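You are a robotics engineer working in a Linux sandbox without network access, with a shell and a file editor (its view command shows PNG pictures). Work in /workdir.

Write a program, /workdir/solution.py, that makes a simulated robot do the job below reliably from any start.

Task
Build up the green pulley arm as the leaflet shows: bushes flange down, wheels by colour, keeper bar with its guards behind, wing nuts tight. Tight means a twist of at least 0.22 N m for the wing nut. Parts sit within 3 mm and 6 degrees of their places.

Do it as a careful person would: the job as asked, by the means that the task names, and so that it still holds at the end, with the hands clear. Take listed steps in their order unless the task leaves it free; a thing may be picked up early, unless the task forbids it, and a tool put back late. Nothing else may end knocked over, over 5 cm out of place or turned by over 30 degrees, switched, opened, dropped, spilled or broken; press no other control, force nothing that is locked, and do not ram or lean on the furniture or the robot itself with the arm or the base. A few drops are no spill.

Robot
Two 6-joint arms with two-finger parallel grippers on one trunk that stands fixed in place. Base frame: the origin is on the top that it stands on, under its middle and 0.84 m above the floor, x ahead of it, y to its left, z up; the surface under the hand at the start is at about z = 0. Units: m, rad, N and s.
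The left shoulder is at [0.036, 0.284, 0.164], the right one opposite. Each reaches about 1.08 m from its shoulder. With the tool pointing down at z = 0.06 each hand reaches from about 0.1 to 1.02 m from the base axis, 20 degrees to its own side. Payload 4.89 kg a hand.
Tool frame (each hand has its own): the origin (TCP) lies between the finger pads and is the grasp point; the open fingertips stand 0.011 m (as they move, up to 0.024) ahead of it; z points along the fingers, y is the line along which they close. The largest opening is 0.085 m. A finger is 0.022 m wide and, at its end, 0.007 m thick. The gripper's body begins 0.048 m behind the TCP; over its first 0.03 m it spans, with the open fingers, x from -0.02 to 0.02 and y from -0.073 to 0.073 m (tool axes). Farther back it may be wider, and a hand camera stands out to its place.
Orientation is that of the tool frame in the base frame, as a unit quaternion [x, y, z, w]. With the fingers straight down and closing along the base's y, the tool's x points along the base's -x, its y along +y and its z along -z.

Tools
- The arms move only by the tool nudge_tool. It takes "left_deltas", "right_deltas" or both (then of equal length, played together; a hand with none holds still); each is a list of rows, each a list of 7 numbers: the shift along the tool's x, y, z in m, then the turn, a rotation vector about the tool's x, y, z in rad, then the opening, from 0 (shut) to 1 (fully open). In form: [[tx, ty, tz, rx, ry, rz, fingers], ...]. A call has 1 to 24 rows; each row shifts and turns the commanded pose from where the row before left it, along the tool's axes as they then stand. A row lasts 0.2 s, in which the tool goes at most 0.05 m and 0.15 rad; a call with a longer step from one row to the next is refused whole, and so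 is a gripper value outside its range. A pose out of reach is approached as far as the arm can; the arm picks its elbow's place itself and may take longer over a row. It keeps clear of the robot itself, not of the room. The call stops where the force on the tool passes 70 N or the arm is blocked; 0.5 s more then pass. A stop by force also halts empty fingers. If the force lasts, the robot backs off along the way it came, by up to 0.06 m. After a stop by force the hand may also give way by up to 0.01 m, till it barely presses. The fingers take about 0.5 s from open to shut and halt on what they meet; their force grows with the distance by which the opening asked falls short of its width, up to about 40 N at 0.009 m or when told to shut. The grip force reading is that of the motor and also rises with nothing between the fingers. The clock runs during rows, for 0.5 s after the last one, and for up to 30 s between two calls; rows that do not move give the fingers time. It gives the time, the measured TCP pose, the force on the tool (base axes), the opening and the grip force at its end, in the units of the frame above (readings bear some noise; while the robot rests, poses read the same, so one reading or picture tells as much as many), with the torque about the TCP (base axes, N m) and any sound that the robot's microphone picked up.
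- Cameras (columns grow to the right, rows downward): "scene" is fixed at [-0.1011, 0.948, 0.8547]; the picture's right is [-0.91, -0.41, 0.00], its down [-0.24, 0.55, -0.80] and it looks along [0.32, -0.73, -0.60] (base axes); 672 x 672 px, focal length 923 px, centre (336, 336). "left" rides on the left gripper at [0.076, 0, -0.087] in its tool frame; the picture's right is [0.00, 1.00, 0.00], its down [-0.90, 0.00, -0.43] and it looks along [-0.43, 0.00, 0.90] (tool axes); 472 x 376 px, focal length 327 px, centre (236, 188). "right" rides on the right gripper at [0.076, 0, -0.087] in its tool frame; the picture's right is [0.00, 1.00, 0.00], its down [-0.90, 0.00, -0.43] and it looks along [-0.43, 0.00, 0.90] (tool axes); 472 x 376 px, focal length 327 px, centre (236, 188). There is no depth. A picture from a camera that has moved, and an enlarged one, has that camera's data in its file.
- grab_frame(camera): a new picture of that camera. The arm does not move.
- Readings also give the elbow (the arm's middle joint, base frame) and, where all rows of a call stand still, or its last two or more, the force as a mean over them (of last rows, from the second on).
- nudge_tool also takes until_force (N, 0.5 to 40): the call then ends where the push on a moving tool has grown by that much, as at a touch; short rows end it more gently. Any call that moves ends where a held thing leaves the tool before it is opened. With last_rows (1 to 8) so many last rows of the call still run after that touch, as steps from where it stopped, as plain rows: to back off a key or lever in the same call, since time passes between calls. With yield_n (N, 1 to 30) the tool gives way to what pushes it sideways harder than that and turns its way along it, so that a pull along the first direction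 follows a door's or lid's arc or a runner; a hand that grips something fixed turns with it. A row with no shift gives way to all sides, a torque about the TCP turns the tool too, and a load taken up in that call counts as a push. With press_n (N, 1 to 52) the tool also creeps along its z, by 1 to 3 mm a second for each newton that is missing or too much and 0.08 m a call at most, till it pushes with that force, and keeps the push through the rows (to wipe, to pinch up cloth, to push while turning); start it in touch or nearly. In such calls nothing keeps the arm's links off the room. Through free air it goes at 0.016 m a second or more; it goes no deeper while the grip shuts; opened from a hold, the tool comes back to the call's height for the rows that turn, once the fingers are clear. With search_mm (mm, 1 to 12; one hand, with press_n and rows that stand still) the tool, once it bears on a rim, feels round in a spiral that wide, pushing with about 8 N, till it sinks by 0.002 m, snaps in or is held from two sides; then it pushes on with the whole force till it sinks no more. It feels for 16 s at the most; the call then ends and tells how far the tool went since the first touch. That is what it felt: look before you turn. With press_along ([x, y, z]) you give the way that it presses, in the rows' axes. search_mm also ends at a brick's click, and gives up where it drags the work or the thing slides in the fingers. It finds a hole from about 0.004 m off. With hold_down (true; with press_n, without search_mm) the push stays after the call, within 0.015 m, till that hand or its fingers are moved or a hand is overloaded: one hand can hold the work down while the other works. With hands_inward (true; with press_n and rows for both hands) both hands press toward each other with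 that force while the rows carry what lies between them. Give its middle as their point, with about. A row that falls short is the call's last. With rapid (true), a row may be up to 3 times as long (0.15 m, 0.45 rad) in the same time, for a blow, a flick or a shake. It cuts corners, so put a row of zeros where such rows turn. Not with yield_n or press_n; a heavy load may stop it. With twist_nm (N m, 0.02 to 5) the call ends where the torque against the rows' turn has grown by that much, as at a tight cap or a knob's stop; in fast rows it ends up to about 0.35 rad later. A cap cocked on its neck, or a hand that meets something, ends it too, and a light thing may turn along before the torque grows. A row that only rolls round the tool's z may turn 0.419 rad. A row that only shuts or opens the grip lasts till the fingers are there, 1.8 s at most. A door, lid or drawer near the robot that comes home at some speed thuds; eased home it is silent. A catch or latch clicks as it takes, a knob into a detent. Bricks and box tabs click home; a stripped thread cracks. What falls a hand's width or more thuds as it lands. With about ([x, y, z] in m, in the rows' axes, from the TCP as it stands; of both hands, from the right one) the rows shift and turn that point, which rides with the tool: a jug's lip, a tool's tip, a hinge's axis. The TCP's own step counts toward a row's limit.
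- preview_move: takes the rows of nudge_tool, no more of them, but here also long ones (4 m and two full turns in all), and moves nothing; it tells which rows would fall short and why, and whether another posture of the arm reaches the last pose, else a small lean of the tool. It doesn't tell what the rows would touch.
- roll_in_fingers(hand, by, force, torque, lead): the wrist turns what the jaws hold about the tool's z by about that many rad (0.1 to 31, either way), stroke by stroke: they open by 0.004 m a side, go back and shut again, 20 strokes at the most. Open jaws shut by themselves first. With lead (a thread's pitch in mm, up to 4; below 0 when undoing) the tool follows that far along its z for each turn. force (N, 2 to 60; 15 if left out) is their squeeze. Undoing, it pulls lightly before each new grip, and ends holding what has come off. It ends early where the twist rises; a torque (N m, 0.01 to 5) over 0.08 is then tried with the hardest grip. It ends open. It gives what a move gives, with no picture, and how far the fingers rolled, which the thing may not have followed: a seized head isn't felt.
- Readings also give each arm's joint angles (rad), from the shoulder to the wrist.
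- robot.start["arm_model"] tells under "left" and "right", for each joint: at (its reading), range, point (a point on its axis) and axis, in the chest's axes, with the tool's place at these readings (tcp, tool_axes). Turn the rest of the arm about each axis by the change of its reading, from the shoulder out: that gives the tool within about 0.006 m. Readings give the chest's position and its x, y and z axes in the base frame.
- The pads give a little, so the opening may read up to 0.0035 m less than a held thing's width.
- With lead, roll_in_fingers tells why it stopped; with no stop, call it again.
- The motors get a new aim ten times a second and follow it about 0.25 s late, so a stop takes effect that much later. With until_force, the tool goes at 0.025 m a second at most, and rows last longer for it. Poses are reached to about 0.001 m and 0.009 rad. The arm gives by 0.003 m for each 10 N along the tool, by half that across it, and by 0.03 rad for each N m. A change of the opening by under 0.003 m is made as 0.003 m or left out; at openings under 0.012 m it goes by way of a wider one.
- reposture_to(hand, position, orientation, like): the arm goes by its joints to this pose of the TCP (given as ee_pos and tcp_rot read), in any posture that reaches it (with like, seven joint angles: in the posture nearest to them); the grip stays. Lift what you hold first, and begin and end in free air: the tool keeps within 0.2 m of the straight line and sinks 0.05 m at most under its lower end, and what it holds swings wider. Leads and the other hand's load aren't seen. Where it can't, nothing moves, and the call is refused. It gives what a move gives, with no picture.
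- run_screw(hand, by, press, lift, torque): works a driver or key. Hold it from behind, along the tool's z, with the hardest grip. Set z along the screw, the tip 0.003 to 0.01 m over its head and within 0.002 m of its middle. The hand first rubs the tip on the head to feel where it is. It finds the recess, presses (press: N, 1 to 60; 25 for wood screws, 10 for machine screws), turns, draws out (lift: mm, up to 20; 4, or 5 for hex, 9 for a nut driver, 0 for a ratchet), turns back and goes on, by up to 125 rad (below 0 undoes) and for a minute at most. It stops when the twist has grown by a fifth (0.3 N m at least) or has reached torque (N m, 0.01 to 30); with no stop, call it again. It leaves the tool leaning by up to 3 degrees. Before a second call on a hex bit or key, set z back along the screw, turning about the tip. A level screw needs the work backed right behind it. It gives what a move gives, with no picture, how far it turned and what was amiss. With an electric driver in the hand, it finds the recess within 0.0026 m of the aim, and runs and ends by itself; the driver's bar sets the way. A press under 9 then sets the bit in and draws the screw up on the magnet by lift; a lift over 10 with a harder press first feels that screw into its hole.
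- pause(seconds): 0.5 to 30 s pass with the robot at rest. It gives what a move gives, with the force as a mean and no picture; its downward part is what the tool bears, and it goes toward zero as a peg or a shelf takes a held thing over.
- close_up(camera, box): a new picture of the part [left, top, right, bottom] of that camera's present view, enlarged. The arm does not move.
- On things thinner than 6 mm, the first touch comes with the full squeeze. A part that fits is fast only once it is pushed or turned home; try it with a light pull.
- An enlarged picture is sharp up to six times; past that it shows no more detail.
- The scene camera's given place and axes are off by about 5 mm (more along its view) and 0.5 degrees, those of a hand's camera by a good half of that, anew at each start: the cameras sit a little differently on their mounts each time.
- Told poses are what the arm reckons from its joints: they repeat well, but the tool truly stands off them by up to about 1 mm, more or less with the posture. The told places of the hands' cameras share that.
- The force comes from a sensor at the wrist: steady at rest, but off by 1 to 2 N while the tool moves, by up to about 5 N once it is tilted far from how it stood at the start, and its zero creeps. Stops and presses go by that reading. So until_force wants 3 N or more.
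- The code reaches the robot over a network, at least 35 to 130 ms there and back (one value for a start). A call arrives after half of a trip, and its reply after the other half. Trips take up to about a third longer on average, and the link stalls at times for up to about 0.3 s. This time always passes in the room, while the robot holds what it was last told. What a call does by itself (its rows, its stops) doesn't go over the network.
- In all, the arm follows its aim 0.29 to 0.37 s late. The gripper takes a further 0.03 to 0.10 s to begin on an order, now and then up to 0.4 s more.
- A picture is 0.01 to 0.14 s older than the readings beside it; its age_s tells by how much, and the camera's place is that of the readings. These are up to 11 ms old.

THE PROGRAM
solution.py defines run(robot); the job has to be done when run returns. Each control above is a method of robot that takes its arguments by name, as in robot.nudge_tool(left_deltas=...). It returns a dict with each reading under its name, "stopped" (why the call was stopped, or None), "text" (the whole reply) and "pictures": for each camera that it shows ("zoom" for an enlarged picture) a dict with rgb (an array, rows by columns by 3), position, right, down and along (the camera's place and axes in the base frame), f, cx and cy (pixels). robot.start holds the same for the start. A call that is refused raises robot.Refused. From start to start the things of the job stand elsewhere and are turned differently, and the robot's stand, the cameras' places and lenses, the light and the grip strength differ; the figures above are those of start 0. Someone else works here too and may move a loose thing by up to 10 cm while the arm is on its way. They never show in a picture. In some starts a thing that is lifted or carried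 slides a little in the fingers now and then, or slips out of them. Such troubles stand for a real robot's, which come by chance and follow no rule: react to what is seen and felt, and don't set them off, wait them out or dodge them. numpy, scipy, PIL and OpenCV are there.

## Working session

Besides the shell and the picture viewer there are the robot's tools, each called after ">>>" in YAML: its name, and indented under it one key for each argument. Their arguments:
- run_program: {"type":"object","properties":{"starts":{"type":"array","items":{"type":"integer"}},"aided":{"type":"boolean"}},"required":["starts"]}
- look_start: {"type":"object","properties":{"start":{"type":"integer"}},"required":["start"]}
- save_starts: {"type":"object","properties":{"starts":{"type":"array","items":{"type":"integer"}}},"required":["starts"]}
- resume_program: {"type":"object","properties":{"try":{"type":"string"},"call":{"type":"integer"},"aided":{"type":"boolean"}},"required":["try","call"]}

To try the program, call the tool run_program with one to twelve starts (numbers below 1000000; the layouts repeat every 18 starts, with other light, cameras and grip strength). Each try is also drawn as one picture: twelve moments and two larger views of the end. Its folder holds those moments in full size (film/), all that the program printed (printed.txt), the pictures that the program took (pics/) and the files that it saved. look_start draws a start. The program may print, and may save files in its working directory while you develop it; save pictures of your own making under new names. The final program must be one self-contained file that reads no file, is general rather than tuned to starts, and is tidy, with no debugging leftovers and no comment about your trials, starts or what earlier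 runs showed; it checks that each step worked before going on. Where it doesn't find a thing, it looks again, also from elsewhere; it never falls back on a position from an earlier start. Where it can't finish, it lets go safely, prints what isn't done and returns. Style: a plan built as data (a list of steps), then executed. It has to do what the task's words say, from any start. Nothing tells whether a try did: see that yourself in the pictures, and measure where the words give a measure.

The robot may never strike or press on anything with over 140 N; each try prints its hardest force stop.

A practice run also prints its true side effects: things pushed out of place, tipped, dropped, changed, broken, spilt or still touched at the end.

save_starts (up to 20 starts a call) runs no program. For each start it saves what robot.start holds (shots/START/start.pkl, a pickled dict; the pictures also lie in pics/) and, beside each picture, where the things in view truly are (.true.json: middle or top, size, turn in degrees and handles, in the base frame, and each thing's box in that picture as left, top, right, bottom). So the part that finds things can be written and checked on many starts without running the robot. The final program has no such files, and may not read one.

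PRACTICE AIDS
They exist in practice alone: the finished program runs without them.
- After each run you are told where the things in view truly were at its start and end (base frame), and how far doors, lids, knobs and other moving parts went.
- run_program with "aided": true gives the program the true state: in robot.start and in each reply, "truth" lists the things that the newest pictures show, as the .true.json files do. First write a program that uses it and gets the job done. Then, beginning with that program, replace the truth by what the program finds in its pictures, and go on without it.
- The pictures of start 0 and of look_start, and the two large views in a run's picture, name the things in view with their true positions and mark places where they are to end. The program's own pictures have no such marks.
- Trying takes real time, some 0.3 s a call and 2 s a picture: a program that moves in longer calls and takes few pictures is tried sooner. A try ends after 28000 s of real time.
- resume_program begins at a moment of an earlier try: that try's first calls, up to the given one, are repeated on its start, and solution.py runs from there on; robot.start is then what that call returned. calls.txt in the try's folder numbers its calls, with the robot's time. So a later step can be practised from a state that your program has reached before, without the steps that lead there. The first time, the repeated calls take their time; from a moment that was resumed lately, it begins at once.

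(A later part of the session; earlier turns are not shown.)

>>> run_program:
  starts: [37,20,22,25,26,27,30,32]
  aided: true

```text
start 37: the program ran to its end; ended at 439 s after 246 calls; force stops 0; side effects: none; picture: runs/032_start37/film.png
truly, at the start (base frame, m): green pulley arm middle [0.232, 0.055, 0.043], turned -90.0 degrees; brass bush middle [0.348, 0.29, 0.015], turned -90.0 degrees; red pulley wheel middle [0.43, -0.091, 0.012], turned -90.0 degrees; brass bush middle [0.348, 0.24, 0.015], turned -90.0 degrees; yellow pulley wheel middle [0.43, 0.283, 0.012], turned -90.0 degrees; brass bush middle [0.433, 0.14, 0.015], turned -90.0 degrees; white pulley wheel middle [0.43, -0.173, 0.012], turned -90.0 degrees; brass bush middle [0.433, 0.085, 0.015], turned -90.0 degrees; blue pulley wheel middle [0.43, 0.201, 0.012], turned -90.0 degrees; black keeper bar middle [0.356, 0.055, 0.018], turned -90.0 degrees; wing nut middle [0.433, 0.025, 0.015], turned 180.0 degrees; wing nut middle [0.433, -0.033, 0.015], turned 180.0 degrees; wing nut middle [0.334, -0.136, 0.013], turned 148.0 degrees; wing nut middle [0.348, -0.181, 0.015], turned 180.0 degrees; spray bottle trigger middle [0.65, 0.233, 0.225], turned to -0.0 degrees (shut 0.0, open 20.0); lid middle [0.573, -0.306, 0.18], turned 92.0 degrees
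truly, at the end (base frame, m): green pulley arm middle [0.232, 0.056, 0.043], turned -90.0 degrees; brass bush middle [0.348, 0.29, 0.015], turned -90.0 degrees; red pulley wheel middle [0.232, 0.143, 0.035], turned -135.0 degrees; brass bush middle [0.232, 0.142, 0.035], turned -61.0 degrees; yellow pulley wheel middle [0.43, 0.283, 0.012], turned -90.0 degrees; brass bush middle [0.433, 0.14, 0.015], turned -90.0 degrees; white pulley wheel middle [0.43, -0.173, 0.012], turned -90.0 degrees; brass bush middle [0.433, 0.085, 0.015], turned -90.0 degrees; blue pulley wheel middle [0.43, 0.201, 0.012], turned -90.0 degrees; black keeper bar middle [0.356, 0.055, 0.018], turned -90.0 degrees; wing nut middle [0.433, 0.025, 0.015], turned -180.0 degrees; wing nut middle [0.433, -0.033, 0.015], turned -180.0 degrees; wing nut middle [0.354, -0.149, 0.015], turned -117.0 degrees; wing nut middle [0.348, -0.181, 0.015], turned -175.0 degrees; long beige tray middle [0.388, 0.055, 0.011], turned -90.0 degrees; pulley arm leaflet middle [0.647, -0.028, 0.133], turned -92.0 degrees
truly, parts that move: spray bottle trigger turns from 0 (shut) to 20 (open) degrees: -0 at the start, -0 to -0 on the way, -0 at the end
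#130 [332 -146] t91 > #151 [443 -87] t89 > #161 [440 -93] t0
#200 [354 -149] t0
[401s #226] exp: the fingers met something on their way to the wing nut
Traceback (most recent call last):
  File "solution.py", line 1507, in run
    try: _run(_Robot(robot))
         ~~~~^^^^^^^^^^^^^^^
  File "solution.py", line 1436, in run
    action(job, *arguments)
    ~~~~~~^^^^^^^^^^^^^^^^^
  File "solution.py", line 1499, in g
    _w('== STEP', name); _S['job'] = job; action(job, *a)
                                          ~~~~~~^^^^^^^^^
  File "solution.py", line 1531, in _exp
    job.seen = [n for n in job.seen if n[0] is not NUTS]; job.note(NUTS, lying.place([0, 0, 0.01]))
                                                                         ^^^^^^^^^^^
AttributeError: 'NoneType' object has no attribute 'place'
time 438.9 cpu 91

start 20: the program ran to its end; ended at 598 s after 304 calls; force stops 0; side effects: line nut is still touched; picture: runs/032_start20/film.png
truly, at the start (base frame, m): green pulley arm middle [0.232, 0.055, 0.043], turned -90.0 degrees; brass bush middle [0.348, 0.29, 0.015], turned -90.0 degrees; red pulley wheel middle [0.43, -0.091, 0.012], turned -90.0 degrees; brass bush middle [0.348, 0.24, 0.015], turned -90.0 degrees; yellow pulley wheel middle [0.43, 0.283, 0.012], turned -90.0 degrees; brass bush middle [0.433, 0.14, 0.015], turned -90.0 degrees; white pulley wheel middle [0.43, -0.173, 0.012], turned -90.0 degrees; brass bush middle [0.433, 0.085, 0.015], turned -90.0 degrees; blue pulley wheel middle [0.43, 0.201, 0.012], turned -90.0 degrees; black keeper bar middle [0.356, 0.055, 0.018], turned -90.0 degrees; wing nut middle [0.433, 0.025, 0.015], turned 180.0 degrees; wing nut middle [0.433, -0.033, 0.015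], turned 180.0 degrees; wing nut middle [0.348, -0.123, 0.015], turned 180.0 degrees; wing nut middle [0.346, -0.197, 0.013], turned 29.0 degrees; spray bottle trigger middle [0.65, 0.233, 0.225], turned to -0.0 degrees (shut 0.0, open 20.0); lid middle [0.621, -0.297, 0.18], turned 100.0 degrees
truly, at the end (base frame, m): green pulley arm middle [0.231, 0.056, 0.043], turned -90.0 degrees; brass bush middle [0.348, 0.283, 0.015], turned -90.0 degrees; red pulley wheel middle [0.231, 0.143, 0.035], turned -120.0 degrees; brass bush middle [0.231, 0.143, 0.035], turned -90.0 degrees; yellow pulley wheel middle [0.43, 0.277, 0.012], turned -90.0 degrees; brass bush middle [0.434, 0.134, 0.015], turned -90.0 degrees; white pulley wheel middle [0.434, -0.179, 0.012], turned -90.0 degrees; brass bush middle [0.434, 0.079, 0.015], turned -90.0 degrees; blue pulley wheel middle [0.43, 0.195, 0.012], turned -90.0 degrees; black keeper bar middle [0.358, 0.048, 0.018], turned -90.0 degrees; wing nut middle [0.435, 0.019, 0.015], turned -179.0 degrees; wing nut middle [0.435, -0.039, 0.015], turned -179.0 degrees; wing nut middle [0.351, -0.13, 0.015], turned -179.0 degrees; wing nut middle [0.43, -0.094, 0.034], turned -164.0 degrees; long beige tray middle [0.39, 0.049, 0.011], turned -90.0 degrees; pulley arm leaflet middle [0.606, -0.025, 0.133], turned -90.0 degrees
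truly, parts that move: spray bottle trigger turns from 0 (shut) to 20 (open) degrees: -0 at the start, -0 to -0 on the way, -0 at the end; bag sealer arm turns from 0 (shut) to 24 (open) degrees: -0 at the start, -0 to -0 on the way, -0 at the end
#126 [339 -190] t88 > #147 [424 -109] t90 > #157 [420 -105] t0
#195 [357 -203] t89 > #216 [432 -89] t89 > #226 [428 -91] t0
#264 [369 -202] t91 > #285 [431 -88] t90 > #295 [430 -94] t0
[598s #304] The pulley arm is built up.
time 597.9 cpu 95

start 22: the program ran to its end; ended at 619 s after 306 calls; force stops 0; side effects: line nut is still touched; picture: runs/032_start22/film.png
truly, at the start (base frame, m): green pulley arm middle [0.232, 0.055, 0.043], turned -90.0 degrees; brass bush middle [0.348, 0.29, 0.015], turned -90.0 degrees; red pulley wheel middle [0.43, -0.091, 0.012], turned -90.0 degrees; brass bush middle [0.348, 0.24, 0.015], turned -90.0 degrees; yellow pulley wheel middle [0.43, 0.283, 0.012], turned -90.0 degrees; brass bush middle [0.433, 0.14, 0.015], turned -90.0 degrees; white pulley wheel middle [0.43, -0.173, 0.012], turned -90.0 degrees; brass bush middle [0.433, 0.085, 0.015], turned -90.0 degrees; blue pulley wheel middle [0.43, 0.201, 0.012], turned -90.0 degrees; black keeper bar middle [0.356, 0.055, 0.018], turned -90.0 degrees; wing nut middle [0.433, 0.025, 0.015], turned 180.0 degrees; wing nut middle [0.433, -0.033, 0.015], turned 180.0 degrees; wing nut middle [0.348, -0.123, 0.015], turned 180.0 degrees; wing nut middle [0.331, -0.167, 0.012], turned 126.0 degrees; spray bottle trigger middle [0.65, 0.233, 0.225], turned to -0.0 degrees (shut 0.0, open 20.0); lid middle [0.628, -0.301, 0.18], turned 105.0 degrees
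truly, at the end (base frame, m): green pulley arm middle [0.232, 0.056, 0.043], turned -90.0 degrees; brass bush middle [0.348, 0.29, 0.015], turned -90.0 degrees; red pulley wheel middle [0.232, 0.144, 0.035], turned -120.0 degrees; brass bush middle [0.231, 0.143, 0.035], turned -90.0 degrees; yellow pulley wheel middle [0.43, 0.283, 0.012], turned -90.0 degrees; brass bush middle [0.434, 0.14, 0.015], turned -90.0 degrees; white pulley wheel middle [0.431, -0.173, 0.012], turned -90.0 degrees; brass bush middle [0.434, 0.085, 0.015], turned -90.0 degrees; blue pulley wheel middle [0.43, 0.201, 0.012], turned -90.0 degrees; black keeper bar middle [0.357, 0.055, 0.018], turned -90.0 degrees; wing nut middle [0.434, 0.025, 0.015], turned -180.0 degrees; wing nut middle [0.434, -0.033, 0.015], turned -180.0 degrees; wing nut middle [0.349, -0.123, 0.015], turned -180.0 degrees; wing nut middle [0.429, -0.095, 0.035], turned -48.0 degrees; long beige tray middle [0.389, 0.055, 0.011], turned -90.0 degrees; pulley arm leaflet middle [0.605, -0.028, 0.133], turned -90.0 degrees
truly, parts that move: spray bottle trigger turns from 0 (shut) to 20 (open) degrees: -0 at the start, -0 to -0 on the way, -0 at the end; bag sealer arm turns from 0 (shut) to 24 (open) degrees: -0 at the start, -0 to -0 on the way, -0 at the end
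#127 [323 -173] t93 > #148 [434 -89] t92 > #158 [429 -95] t0
#196 [340 -179] t121 > #218 [430 -92] t121 > #228 [430 -107] t0
#266 [323 -178] t87 > #287 [432 -89] t92 > #297 [429 -95] t0
[619s #306] The pulley arm is built up.
time 618.6 cpu 97

start 25: the program ran to its end; ended at 590 s after 306 calls; force stops 0; side effects: line nut is still touched; picture: runs/032_start25/film.png
truly, at the start (base frame, m): green pulley arm middle [0.232, 0.005, 0.043], turned -90.0 degrees; brass bush middle [0.348, 0.24, 0.015], turned -90.0 degrees; red pulley wheel middle [0.43, -0.141, 0.012], turned -90.0 degrees; brass bush middle [0.348, 0.19, 0.015], turned -90.0 degrees; yellow pulley wheel middle [0.43, 0.233, 0.012], turned -90.0 degrees; brass bush middle [0.433, 0.09, 0.015], turned -90.0 degrees; white pulley wheel middle [0.43, -0.223, 0.012], turned -90.0 degrees; brass bush middle [0.433, 0.035, 0.015], turned -90.0 degrees; blue pulley wheel middle [0.43, 0.151, 0.012], turned -90.0 degrees; black keeper bar middle [0.356, 0.005, 0.018], turned -90.0 degrees; wing nut middle [0.433, -0.025, 0.015], turned 180.0 degrees; wing nut middle [0.433, -0.083, 0.015], turned 180.0 degrees; wing nut middle [0.349, -0.186, 0.012], turned 85.0 degrees; wing nut middle [0.348, -0.231, 0.015], turned 180.0 degrees; spray bottle trigger middle [0.65, 0.183, 0.225], turned to -0.0 degrees (shut 0.0, open 20.0); lid middle [0.617, -0.343, 0.18], turned 110.0 degrees
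truly, at the end (base frame, m): green pulley arm middle [0.232, 0.006, 0.043], turned -90.0 degrees; brass bush middle [0.348, 0.24, 0.015], turned -90.0 degrees; red pulley wheel middle [0.232, 0.094, 0.035], turned -112.0 degrees; brass bush middle [0.232, 0.093, 0.035], turned -90.0 degrees; yellow pulley wheel middle [0.43, 0.233, 0.012], turned -90.0 degrees; brass bush middle [0.433, 0.09, 0.015], turned -90.0 degrees; white pulley wheel middle [0.43, -0.223, 0.012], turned -90.0 degrees; brass bush middle [0.433, 0.035, 0.015], turned -90.0 degrees; blue pulley wheel middle [0.43, 0.151, 0.012], turned -90.0 degrees; black keeper bar middle [0.356, 0.005, 0.018], turned -90.0 degrees; wing nut middle [0.433, -0.025, 0.015], turned -180.0 degrees; wing nut middle [0.433, -0.083, 0.015], turned -180.0 degrees; wing nut middle [0.428, -0.142, 0.035], turned 1.0 degrees; wing nut middle [0.348, -0.231, 0.015], turned -180.0 degrees; long beige tray middle [0.388, 0.005, 0.011], turned -90.0 degrees; pulley arm leaflet middle [0.605, -0.078, 0.133], turned -90.0 degrees
truly, parts that move: spray bottle trigger turns from 0 (shut) to 20 (open) degrees: -0 at the start, -0 to -0 on the way, -0 at the end; bag sealer arm turns from 0 (shut) to 24 (open) degrees: -0 at the start, -0 to -0 on the way, -0 at the end
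#128 [339 -185] t90 > #149 [436 -141] t89 > #159 [430 -138] t0
#197 [367 -184] t120 > #218 [431 -141] t120 > #228 [439 -152] t0
#266 [364 -185] t90 > #287 [431 -137] t90 > #297 [428 -142] t0
[590s #306] The pulley arm is built up.
time 589.9 cpu 94

start 26: the program ran to its end; ended at 607 s after 300 calls; force stops 0; side effects: line nut is still touched; picture: runs/032_start26/film.png
truly, at the start (base frame, m): green pulley arm middle [0.182, 0.006, 0.043], turned -90.0 degrees; brass bush middle [0.298, 0.24, 0.015], turned -90.0 degrees; red pulley wheel middle [0.38, -0.141, 0.012], turned -90.0 degrees; brass bush middle [0.298, 0.19, 0.015], turned -90.0 degrees; white pulley wheel middle [0.38, -0.223, 0.012], turned -90.0 degrees; brass bush middle [0.383, 0.035, 0.015], turned -90.0 degrees; black keeper bar middle [0.306, 0.005, 0.018], turned -90.0 degrees; wing nut middle [0.383, -0.025, 0.015], turned -180.0 degrees; wing nut middle [0.383, -0.083, 0.015], turned -180.0 degrees; wing nut middle [0.298, -0.173, 0.015], turned -180.0 degrees; wing nut middle [0.31, -0.235, 0.013], turned -126.0 degrees; spray bottle trigger middle [0.6, 0.184, 0.225], turned to -0.0 degrees (shut 0.0, open 20.0); lid middle [0.527, -0.343, 0.18], turned 95.0 degrees; lid middle [0.632, -0.338, 0.17], turned 83.0 degrees; spray bottle middle [0.6, 0.22, 0.135], turned 90.0 degrees; bag sealer arm middle [0.43, -0.457, 0.159], turned to -0.0 degrees (shut 0.0, open 24.0)
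truly, at the end (base frame, m): green pulley arm middle [0.181, 0.006, 0.043], turned -90.0 degrees; yellow pulley wheel middle [0.38, 0.232, 0.012], turned -90.0 degrees; brass bush middle [0.382, 0.089, 0.015], turned -90.0 degrees; white pulley wheel middle [0.386, -0.222, 0.012], turned -83.0 degrees; brass bush middle [0.382, 0.034, 0.015], turned -90.0 degrees; blue pulley wheel middle [0.379, 0.15, 0.012], turned -90.0 degrees; black keeper bar middle [0.305, 0.004, 0.018], turned -90.0 degrees; wing nut middle [0.382, -0.026, 0.015], turned 180.0 degrees; wing nut middle [0.381, -0.084, 0.015], turned 180.0 degrees; wing nut middle [0.296, -0.174, 0.015], turned 180.0 degrees; wing nut middle [0.367, -0.158, 0.035], turned -37.0 degrees; long beige tray middle [0.337, 0.004, 0.011], turned -90.0 degrees; pulley arm leaflet middle [0.555, -0.078, 0.133], turned -90.0 degrees; hand wash bottle middle [0.527, -0.343, 0.094], turned 95.0 degrees; lid middle [0.527, -0.343, 0.18], turned 95.0 degrees; rinse vinegar bottle middle [0.632, -0.338, 0.089], turned 83.0 degrees
truly, parts that move: spray bottle trigger turns from 0 (shut) to 20 (open) degrees: -0 at the start, -0 to -0 on the way, -0 at the end; bag sealer arm turns from 0 (shut) to 24 (open) degrees: -0 at the start, -0 to -0 on the way, -0 at the end; stud press lever turns from 0 (shut) to 38 (open) degrees: -0 at the start, -0 to -0 on the way, -0 at the end
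#122 [319 -239] t91 > #143 [376 -138] t91 > #153 [381 -144] t0
#191 [333 -231] t91 > #212 [382 -138] t88 > #222 [379 -144] t0
#260 [321 -247] t120 > #281 [383 -136] t121 > #291 [368 -159] t0
[607s #300] The pulley arm is built up.
time 607.1 cpu 113

start 27: the program ran to its end; ended at 581 s after 305 calls; force stops 0; side effects: line nut is still touched; picture: runs/032_start27/film.png
truly, at the start (base frame, m): green pulley arm middle [0.232, 0.055, 0.043], turned -90.0 degrees; brass bush middle [0.348, 0.29, 0.015], turned -90.0 degrees; red pulley wheel middle [0.43, -0.091, 0.012], turned -90.0 degrees; brass bush middle [0.348, 0.24, 0.015], turned -90.0 degrees; yellow pulley wheel middle [0.43, 0.283, 0.012], turned -90.0 degrees; brass bush middle [0.433, 0.14, 0.015], turned -90.0 degrees; white pulley wheel middle [0.43, -0.173, 0.012], turned -90.0 degrees; brass bush middle [0.433, 0.085, 0.015], turned -90.0 degrees; blue pulley wheel middle [0.43, 0.201, 0.012], turned -90.0 degrees; black keeper bar middle [0.356, 0.055, 0.018], turned -90.0 degrees; wing nut middle [0.433, 0.025, 0.015], turned 180.0 degrees; wing nut middle [0.433, -0.033, 0.015], turned 180.0 degrees; wing nut middle [0.354, -0.142, 0.013], turned -159.0 degrees; wing nut middle [0.348, -0.181, 0.015], turned 180.0 degrees; lid middle [0.604, -0.296, 0.18], turned 92.0 degrees; spray bottle trigger middle [0.65, 0.233, 0.225], turned to -0.0 degrees (shut 0.0, open 20.0)
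truly, at the end (base frame, m): green pulley arm middle [0.231, 0.055, 0.043], turned -90.0 degrees; brass bush middle [0.349, 0.288, 0.015], turned -89.0 degrees; red pulley wheel middle [0.23, 0.144, 0.035], turned -120.0 degrees; brass bush middle [0.23, 0.143, 0.035], turned -90.0 degrees; yellow pulley wheel middle [0.431, 0.282, 0.012], turned -89.0 degrees; brass bush middle [0.435, 0.139, 0.015], turned -89.0 degrees; white pulley wheel middle [0.438, -0.175, 0.012], turned -90.0 degrees; brass bush middle [0.436, 0.084, 0.015], turned -89.0 degrees; blue pulley wheel middle [0.432, 0.2, 0.012], turned -89.0 degrees; black keeper bar middle [0.359, 0.053, 0.018], turned -89.0 degrees; wing nut middle [0.437, 0.024, 0.015], turned -179.0 degrees; wing nut middle [0.438, -0.034, 0.015], turned -179.0 degrees; wing nut middle [0.439, -0.103, 0.035], turned 38.0 degrees; wing nut middle [0.354, -0.184, 0.015], turned -176.0 degrees; long beige tray middle [0.391, 0.053, 0.011], turned -89.0 degrees; pulley arm leaflet middle [0.605, -0.028, 0.133], turned -90.0 degrees
truly, parts that move: spray bottle trigger turns from 0 (shut) to 20 (open) degrees: -0 at the start, -0 to -0 on the way, -0 at the end; bag sealer arm turns from 0 (shut) to 24 (open) degrees: -0 at the start, -0 to -0 on the way, -0 at the end
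#127 [356 -153] t91 > #148 [433 -80] t91 > #158 [436 -84] t0
#196 [367 -164] t121 > #217 [434 -86] t121 > #227 [428 -97] t0
#265 [359 -157] t119 > #286 [431 -91] t119 > #296 [440 -102] t0
[581s #305] The pulley arm is built up.
time 580.6 cpu 72

start 30: the program ran to its end; ended at 450 s after 265 calls; force stops 0; side effects: none; picture: runs/032_start30/film.png
truly, at the start (base frame, m): green pulley arm middle [0.232, -0.044, 0.043], turned -90.0 degrees; brass bush middle [0.348, 0.19, 0.015], turned -90.0 degrees; red pulley wheel middle [0.43, -0.191, 0.012], turned -90.0 degrees; brass bush middle [0.348, 0.14, 0.015], turned -90.0 degrees; yellow pulley wheel middle [0.43, 0.183, 0.012], turned -90.0 degrees; brass bush middle [0.433, 0.04, 0.015], turned -90.0 degrees; white pulley wheel middle [0.43, -0.273, 0.012], turned -90.0 degrees; brass bush middle [0.433, -0.015, 0.015], turned -90.0 degrees; blue pulley wheel middle [0.43, 0.101, 0.012], turned -90.0 degrees; black keeper bar middle [0.356, -0.045, 0.018], turned -90.0 degrees; wing nut middle [0.433, -0.075, 0.015], turned -180.0 degrees; wing nut middle [0.433, -0.133, 0.015], turned -180.0 degrees; wing nut middle [0.361, -0.213, 0.013], turned 174.0 degrees; wing nut middle [0.348, -0.281, 0.015], turned -180.0 degrees; spray bottle trigger middle [0.65, 0.134, 0.225], turned to -0.0 degrees (shut 0.0, open 20.0); lid middle [0.614, -0.4, 0.18], turned 103.0 degrees
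truly, at the end (base frame, m): green pulley arm middle [0.232, -0.044, 0.043], turned -90.0 degrees; brass bush middle [0.379, 0.184, 0.015], turned -92.0 degrees; red pulley wheel middle [0.232, 0.043, 0.035], turned -127.0 degrees; brass bush middle [0.232, 0.042, 0.035], turned -90.0 degrees; yellow pulley wheel middle [0.433, 0.188, 0.012], turned -90.0 degrees; brass bush middle [0.436, 0.046, 0.015], turned -90.0 degrees; white pulley wheel middle [0.431, -0.267, 0.012], turned -90.0 degrees; brass bush middle [0.436, -0.009, 0.015], turned -90.0 degrees; blue pulley wheel middle [0.433, 0.107, 0.012], turned -90.0 degrees; black keeper bar middle [0.356, -0.041, 0.018], turned -92.0 degrees; wing nut middle [0.435, -0.069, 0.015], turned 180.0 degrees; wing nut middle [0.435, -0.127, 0.015], turned 180.0 degrees; wing nut middle [0.337, 0.134, 0.015], turned 120.0 degrees; pulley arm leaflet middle [0.63, -0.124, 0.133], turned -93.0 degrees; long beige tray middle [0.391, -0.038, 0.011], turned -90.0 degrees; sponge middle [0.53, 0.15, 0.016]
truly, parts that move: spray bottle trigger turns from 0 (shut) to 20 (open) degrees: -0 at the start, -0 to -0 on the way, -0 at the end; bag sealer arm turns from 0 (shut) to 24 (open) degrees: -0 at the start, -0 to -0 on the way, -0 at the end; stud press lever turns from 0 (shut) to 38 (open) degrees: -0 at the start, -0 to -0 on the way, -0 at the end
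#123 [359 -224] t90 > #144 [428 -186] t90 > #154 [430 -192] t0
#192 [391 -209] t120 > #213 [347 139] t120 > #223 [337 134] t0
[429s #249] exp: the fingers met something on their way to the wing nut
Traceback (most recent call last):
  File "solution.py", line 1507, in run
    try: _run(_Robot(robot))
         ~~~~^^^^^^^^^^^^^^^
  File "solution.py", line 1436, in run
    action(job, *arguments)
    ~~~~~~^^^^^^^^^^^^^^^^^
  File "solution.py", line 1499, in g
    _w('== STEP', name); _S['job'] = job; action(job, *a)
                                          ~~~~~~^^^^^^^^^
  File "solution.py", line 1531, in _exp
    job.seen = [n for n in job.seen if n[0] is not NUTS]; job.note(NUTS, lying.place([0, 0, 0.01]))
                                                                         ^^^^^^^^^^^
AttributeError: 'NoneType' object has no attribute 'place'
time 449.9 cpu 42

start 32: the program ran to its end; ended at 604 s after 313 calls; force stops 0; side effects: line nut is still touched; picture: runs/032_start32/film.png
truly, at the start (base frame, m): green pulley arm middle [0.232, 0.105, 0.043], turned -90.0 degrees; brass bush middle [0.348, 0.34, 0.015], turned -90.0 degrees; red pulley wheel middle [0.442, -0.043, 0.012], turned 164.0 degrees; brass bush middle [0.348, 0.29, 0.015], turned -90.0 degrees; yellow pulley wheel middle [0.43, 0.333, 0.012], turned -90.0 degrees; brass bush middle [0.433, 0.19, 0.015], turned -90.0 degrees; white pulley wheel middle [0.43, -0.123, 0.012], turned -90.0 degrees; brass bush middle [0.433, 0.135, 0.015], turned -90.0 degrees; blue pulley wheel middle [0.43, 0.251, 0.012], turned -90.0 degrees; black keeper bar middle [0.356, 0.105, 0.018], turned -90.0 degrees; wing nut middle [0.433, 0.075, 0.015], turned -180.0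 degrees; wing nut middle [0.433, 0.017, 0.015], turned -180.0 degrees; wing nut middle [0.348, -0.073, 0.015], turned 180.0 degrees; wing nut middle [0.369, -0.124, 0.012], turned 19.0 degrees; stud press lever middle [0.456, 0.51, 0.322], turned to -0.0 degrees (shut 0.0, open 38.0); stud press ram middle [0.505, 0.51, 0.146], slid to -0.0 (shut 0.0, open 0.046)
truly, at the end (base frame, m): green pulley arm middle [0.232, 0.106, 0.043], turned -90.0 degrees; brass bush middle [0.35, 0.343, 0.015], turned -89.0 degrees; red pulley wheel middle [0.232, 0.194, 0.035], turned 178.0 degrees; brass bush middle [0.232, 0.194, 0.035], turned -104.0 degrees; yellow pulley wheel middle [0.432, 0.337, 0.012], turned -89.0 degrees; brass bush middle [0.437, 0.195, 0.015], turned -89.0 degrees; white pulley wheel middle [0.443, -0.121, 0.012], turned -87.0 degrees; brass bush middle [0.439, 0.139, 0.015], turned -89.0 degrees; blue pulley wheel middle [0.433, 0.255, 0.012], turned -89.0 degrees; black keeper bar middle [0.366, 0.077, 0.018], turned -88.0 degrees; wing nut middle [0.44, 0.08, 0.015], turned -179.0 degrees; wing nut middle [0.441, 0.022, 0.015], turned -179.0 degrees; wing nut middle [0.358, -0.07, 0.015], turned -179.0 degrees; wing nut middle [0.44, -0.056, 0.035], turned 167.0 degrees; long beige tray middle [0.394, 0.109, 0.011], turned -89.0 degrees; pulley arm leaflet middle [0.605, 0.022, 0.133], turned -90.0 degrees
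truly, parts that move: stud press lever turns from 0 (shut) to 38 (open) degrees: -0 at the start, -0 to -0 on the way, -0 at the end; stud press ram slides from 0 (shut) to 46 (open) mm: -0 at the start, -0 to -0 on the way, -0 at the end; spray bottle trigger turns from 0 (shut) to 20 (open) degrees: -0 at the start, -0 to -0 on the way, -0 at the end; bag sealer arm turns from 0 (shut) to 24 (open) degrees: -0 at the start, -0 to -0 on the way, -0 at the end
#135 [365 -114] t89 > #156 [445 -47] t90 > #166 [441 -41] t0
#204 [375 -110] t121 > #225 [447 -39] t121 > #235 [438 -51] t0
#273 [370 -113] t121 > #294 [443 -44] t121 > #304 [439 -57] t0
[604s #313] The pulley arm is built up.
time 603.8 cpu 75
```

```bash
cd /workdir && cat build.sh && wc -l src/*.py && cat src/g_plan.py
```

```text
#!/bin/bash
# build.sh [extra dev files]
cd /workdir; cat src/[a-z]_*.py "$@" > solution.py; python3 -c "exec(open('/workdir/solution.py').read().replace(\"open('log.txt', 'w', buffering=1)\",'None'))"
   84 src/a_geom.py
  156 src/b_models.py
  151 src/c_view.py
  191 src/d_find.py
  184 src/e_hand.py
  643 src/f_job.py
   38 src/g_plan.py
 1447 total

# ---------------------------------------------------------------- the plan

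ATTEMPTS = 6
STUDS = range(len(STATIONS))
PLAN = [
    ("lift the hands clear", Job.clear_hands, ()),
    ("find the pulley arm", Job.find_arm, ()),
    ("read the wheels' order from the leaflet", Job.read_leaflet, ()),
    ("find the wheels", Job.take_stock, ()),
    ("calibrate the camera", Job.calibrate, ()),
    ("measure the pulley arm", Job.find_arm, ()),
    *[(f"fit the bush on stud {i + 1}", Job.fit_part, (BUSHES, i)) for i in STUDS],
    *[(f"fit the wheel on stud {i + 1}", Job.fit_part, (WHEELS, i)) for i in STUDS],
    ("fit the keeper bar", Job.fit_part, (BARS, 1)),
    *[(f"screw the wing nut tight on stud {i + 1}", Job.fit_nut, (i,)) for i in STUDS],
    ("take the hand away", Job.withdraw, ()),
]


def run(robot):
    job = Job(robot)
    troubles = (Setback, robot.Refused)
    for index, (name, action, arguments) in enumerate(PLAN):
        for _ in range(ATTEMPTS):
            try:
                action(job, *arguments)
                break
            except troubles as trouble:
                print(f"{name}: {trouble}")
                with suppress(*troubles):
                    job.let_go()
        else:
            with suppress(*troubles):
                job.withdraw()
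            print("Not done:", "; ".join(step[0] for step in PLAN[index:]))
            return
    print("The pulley arm is built up.")
```

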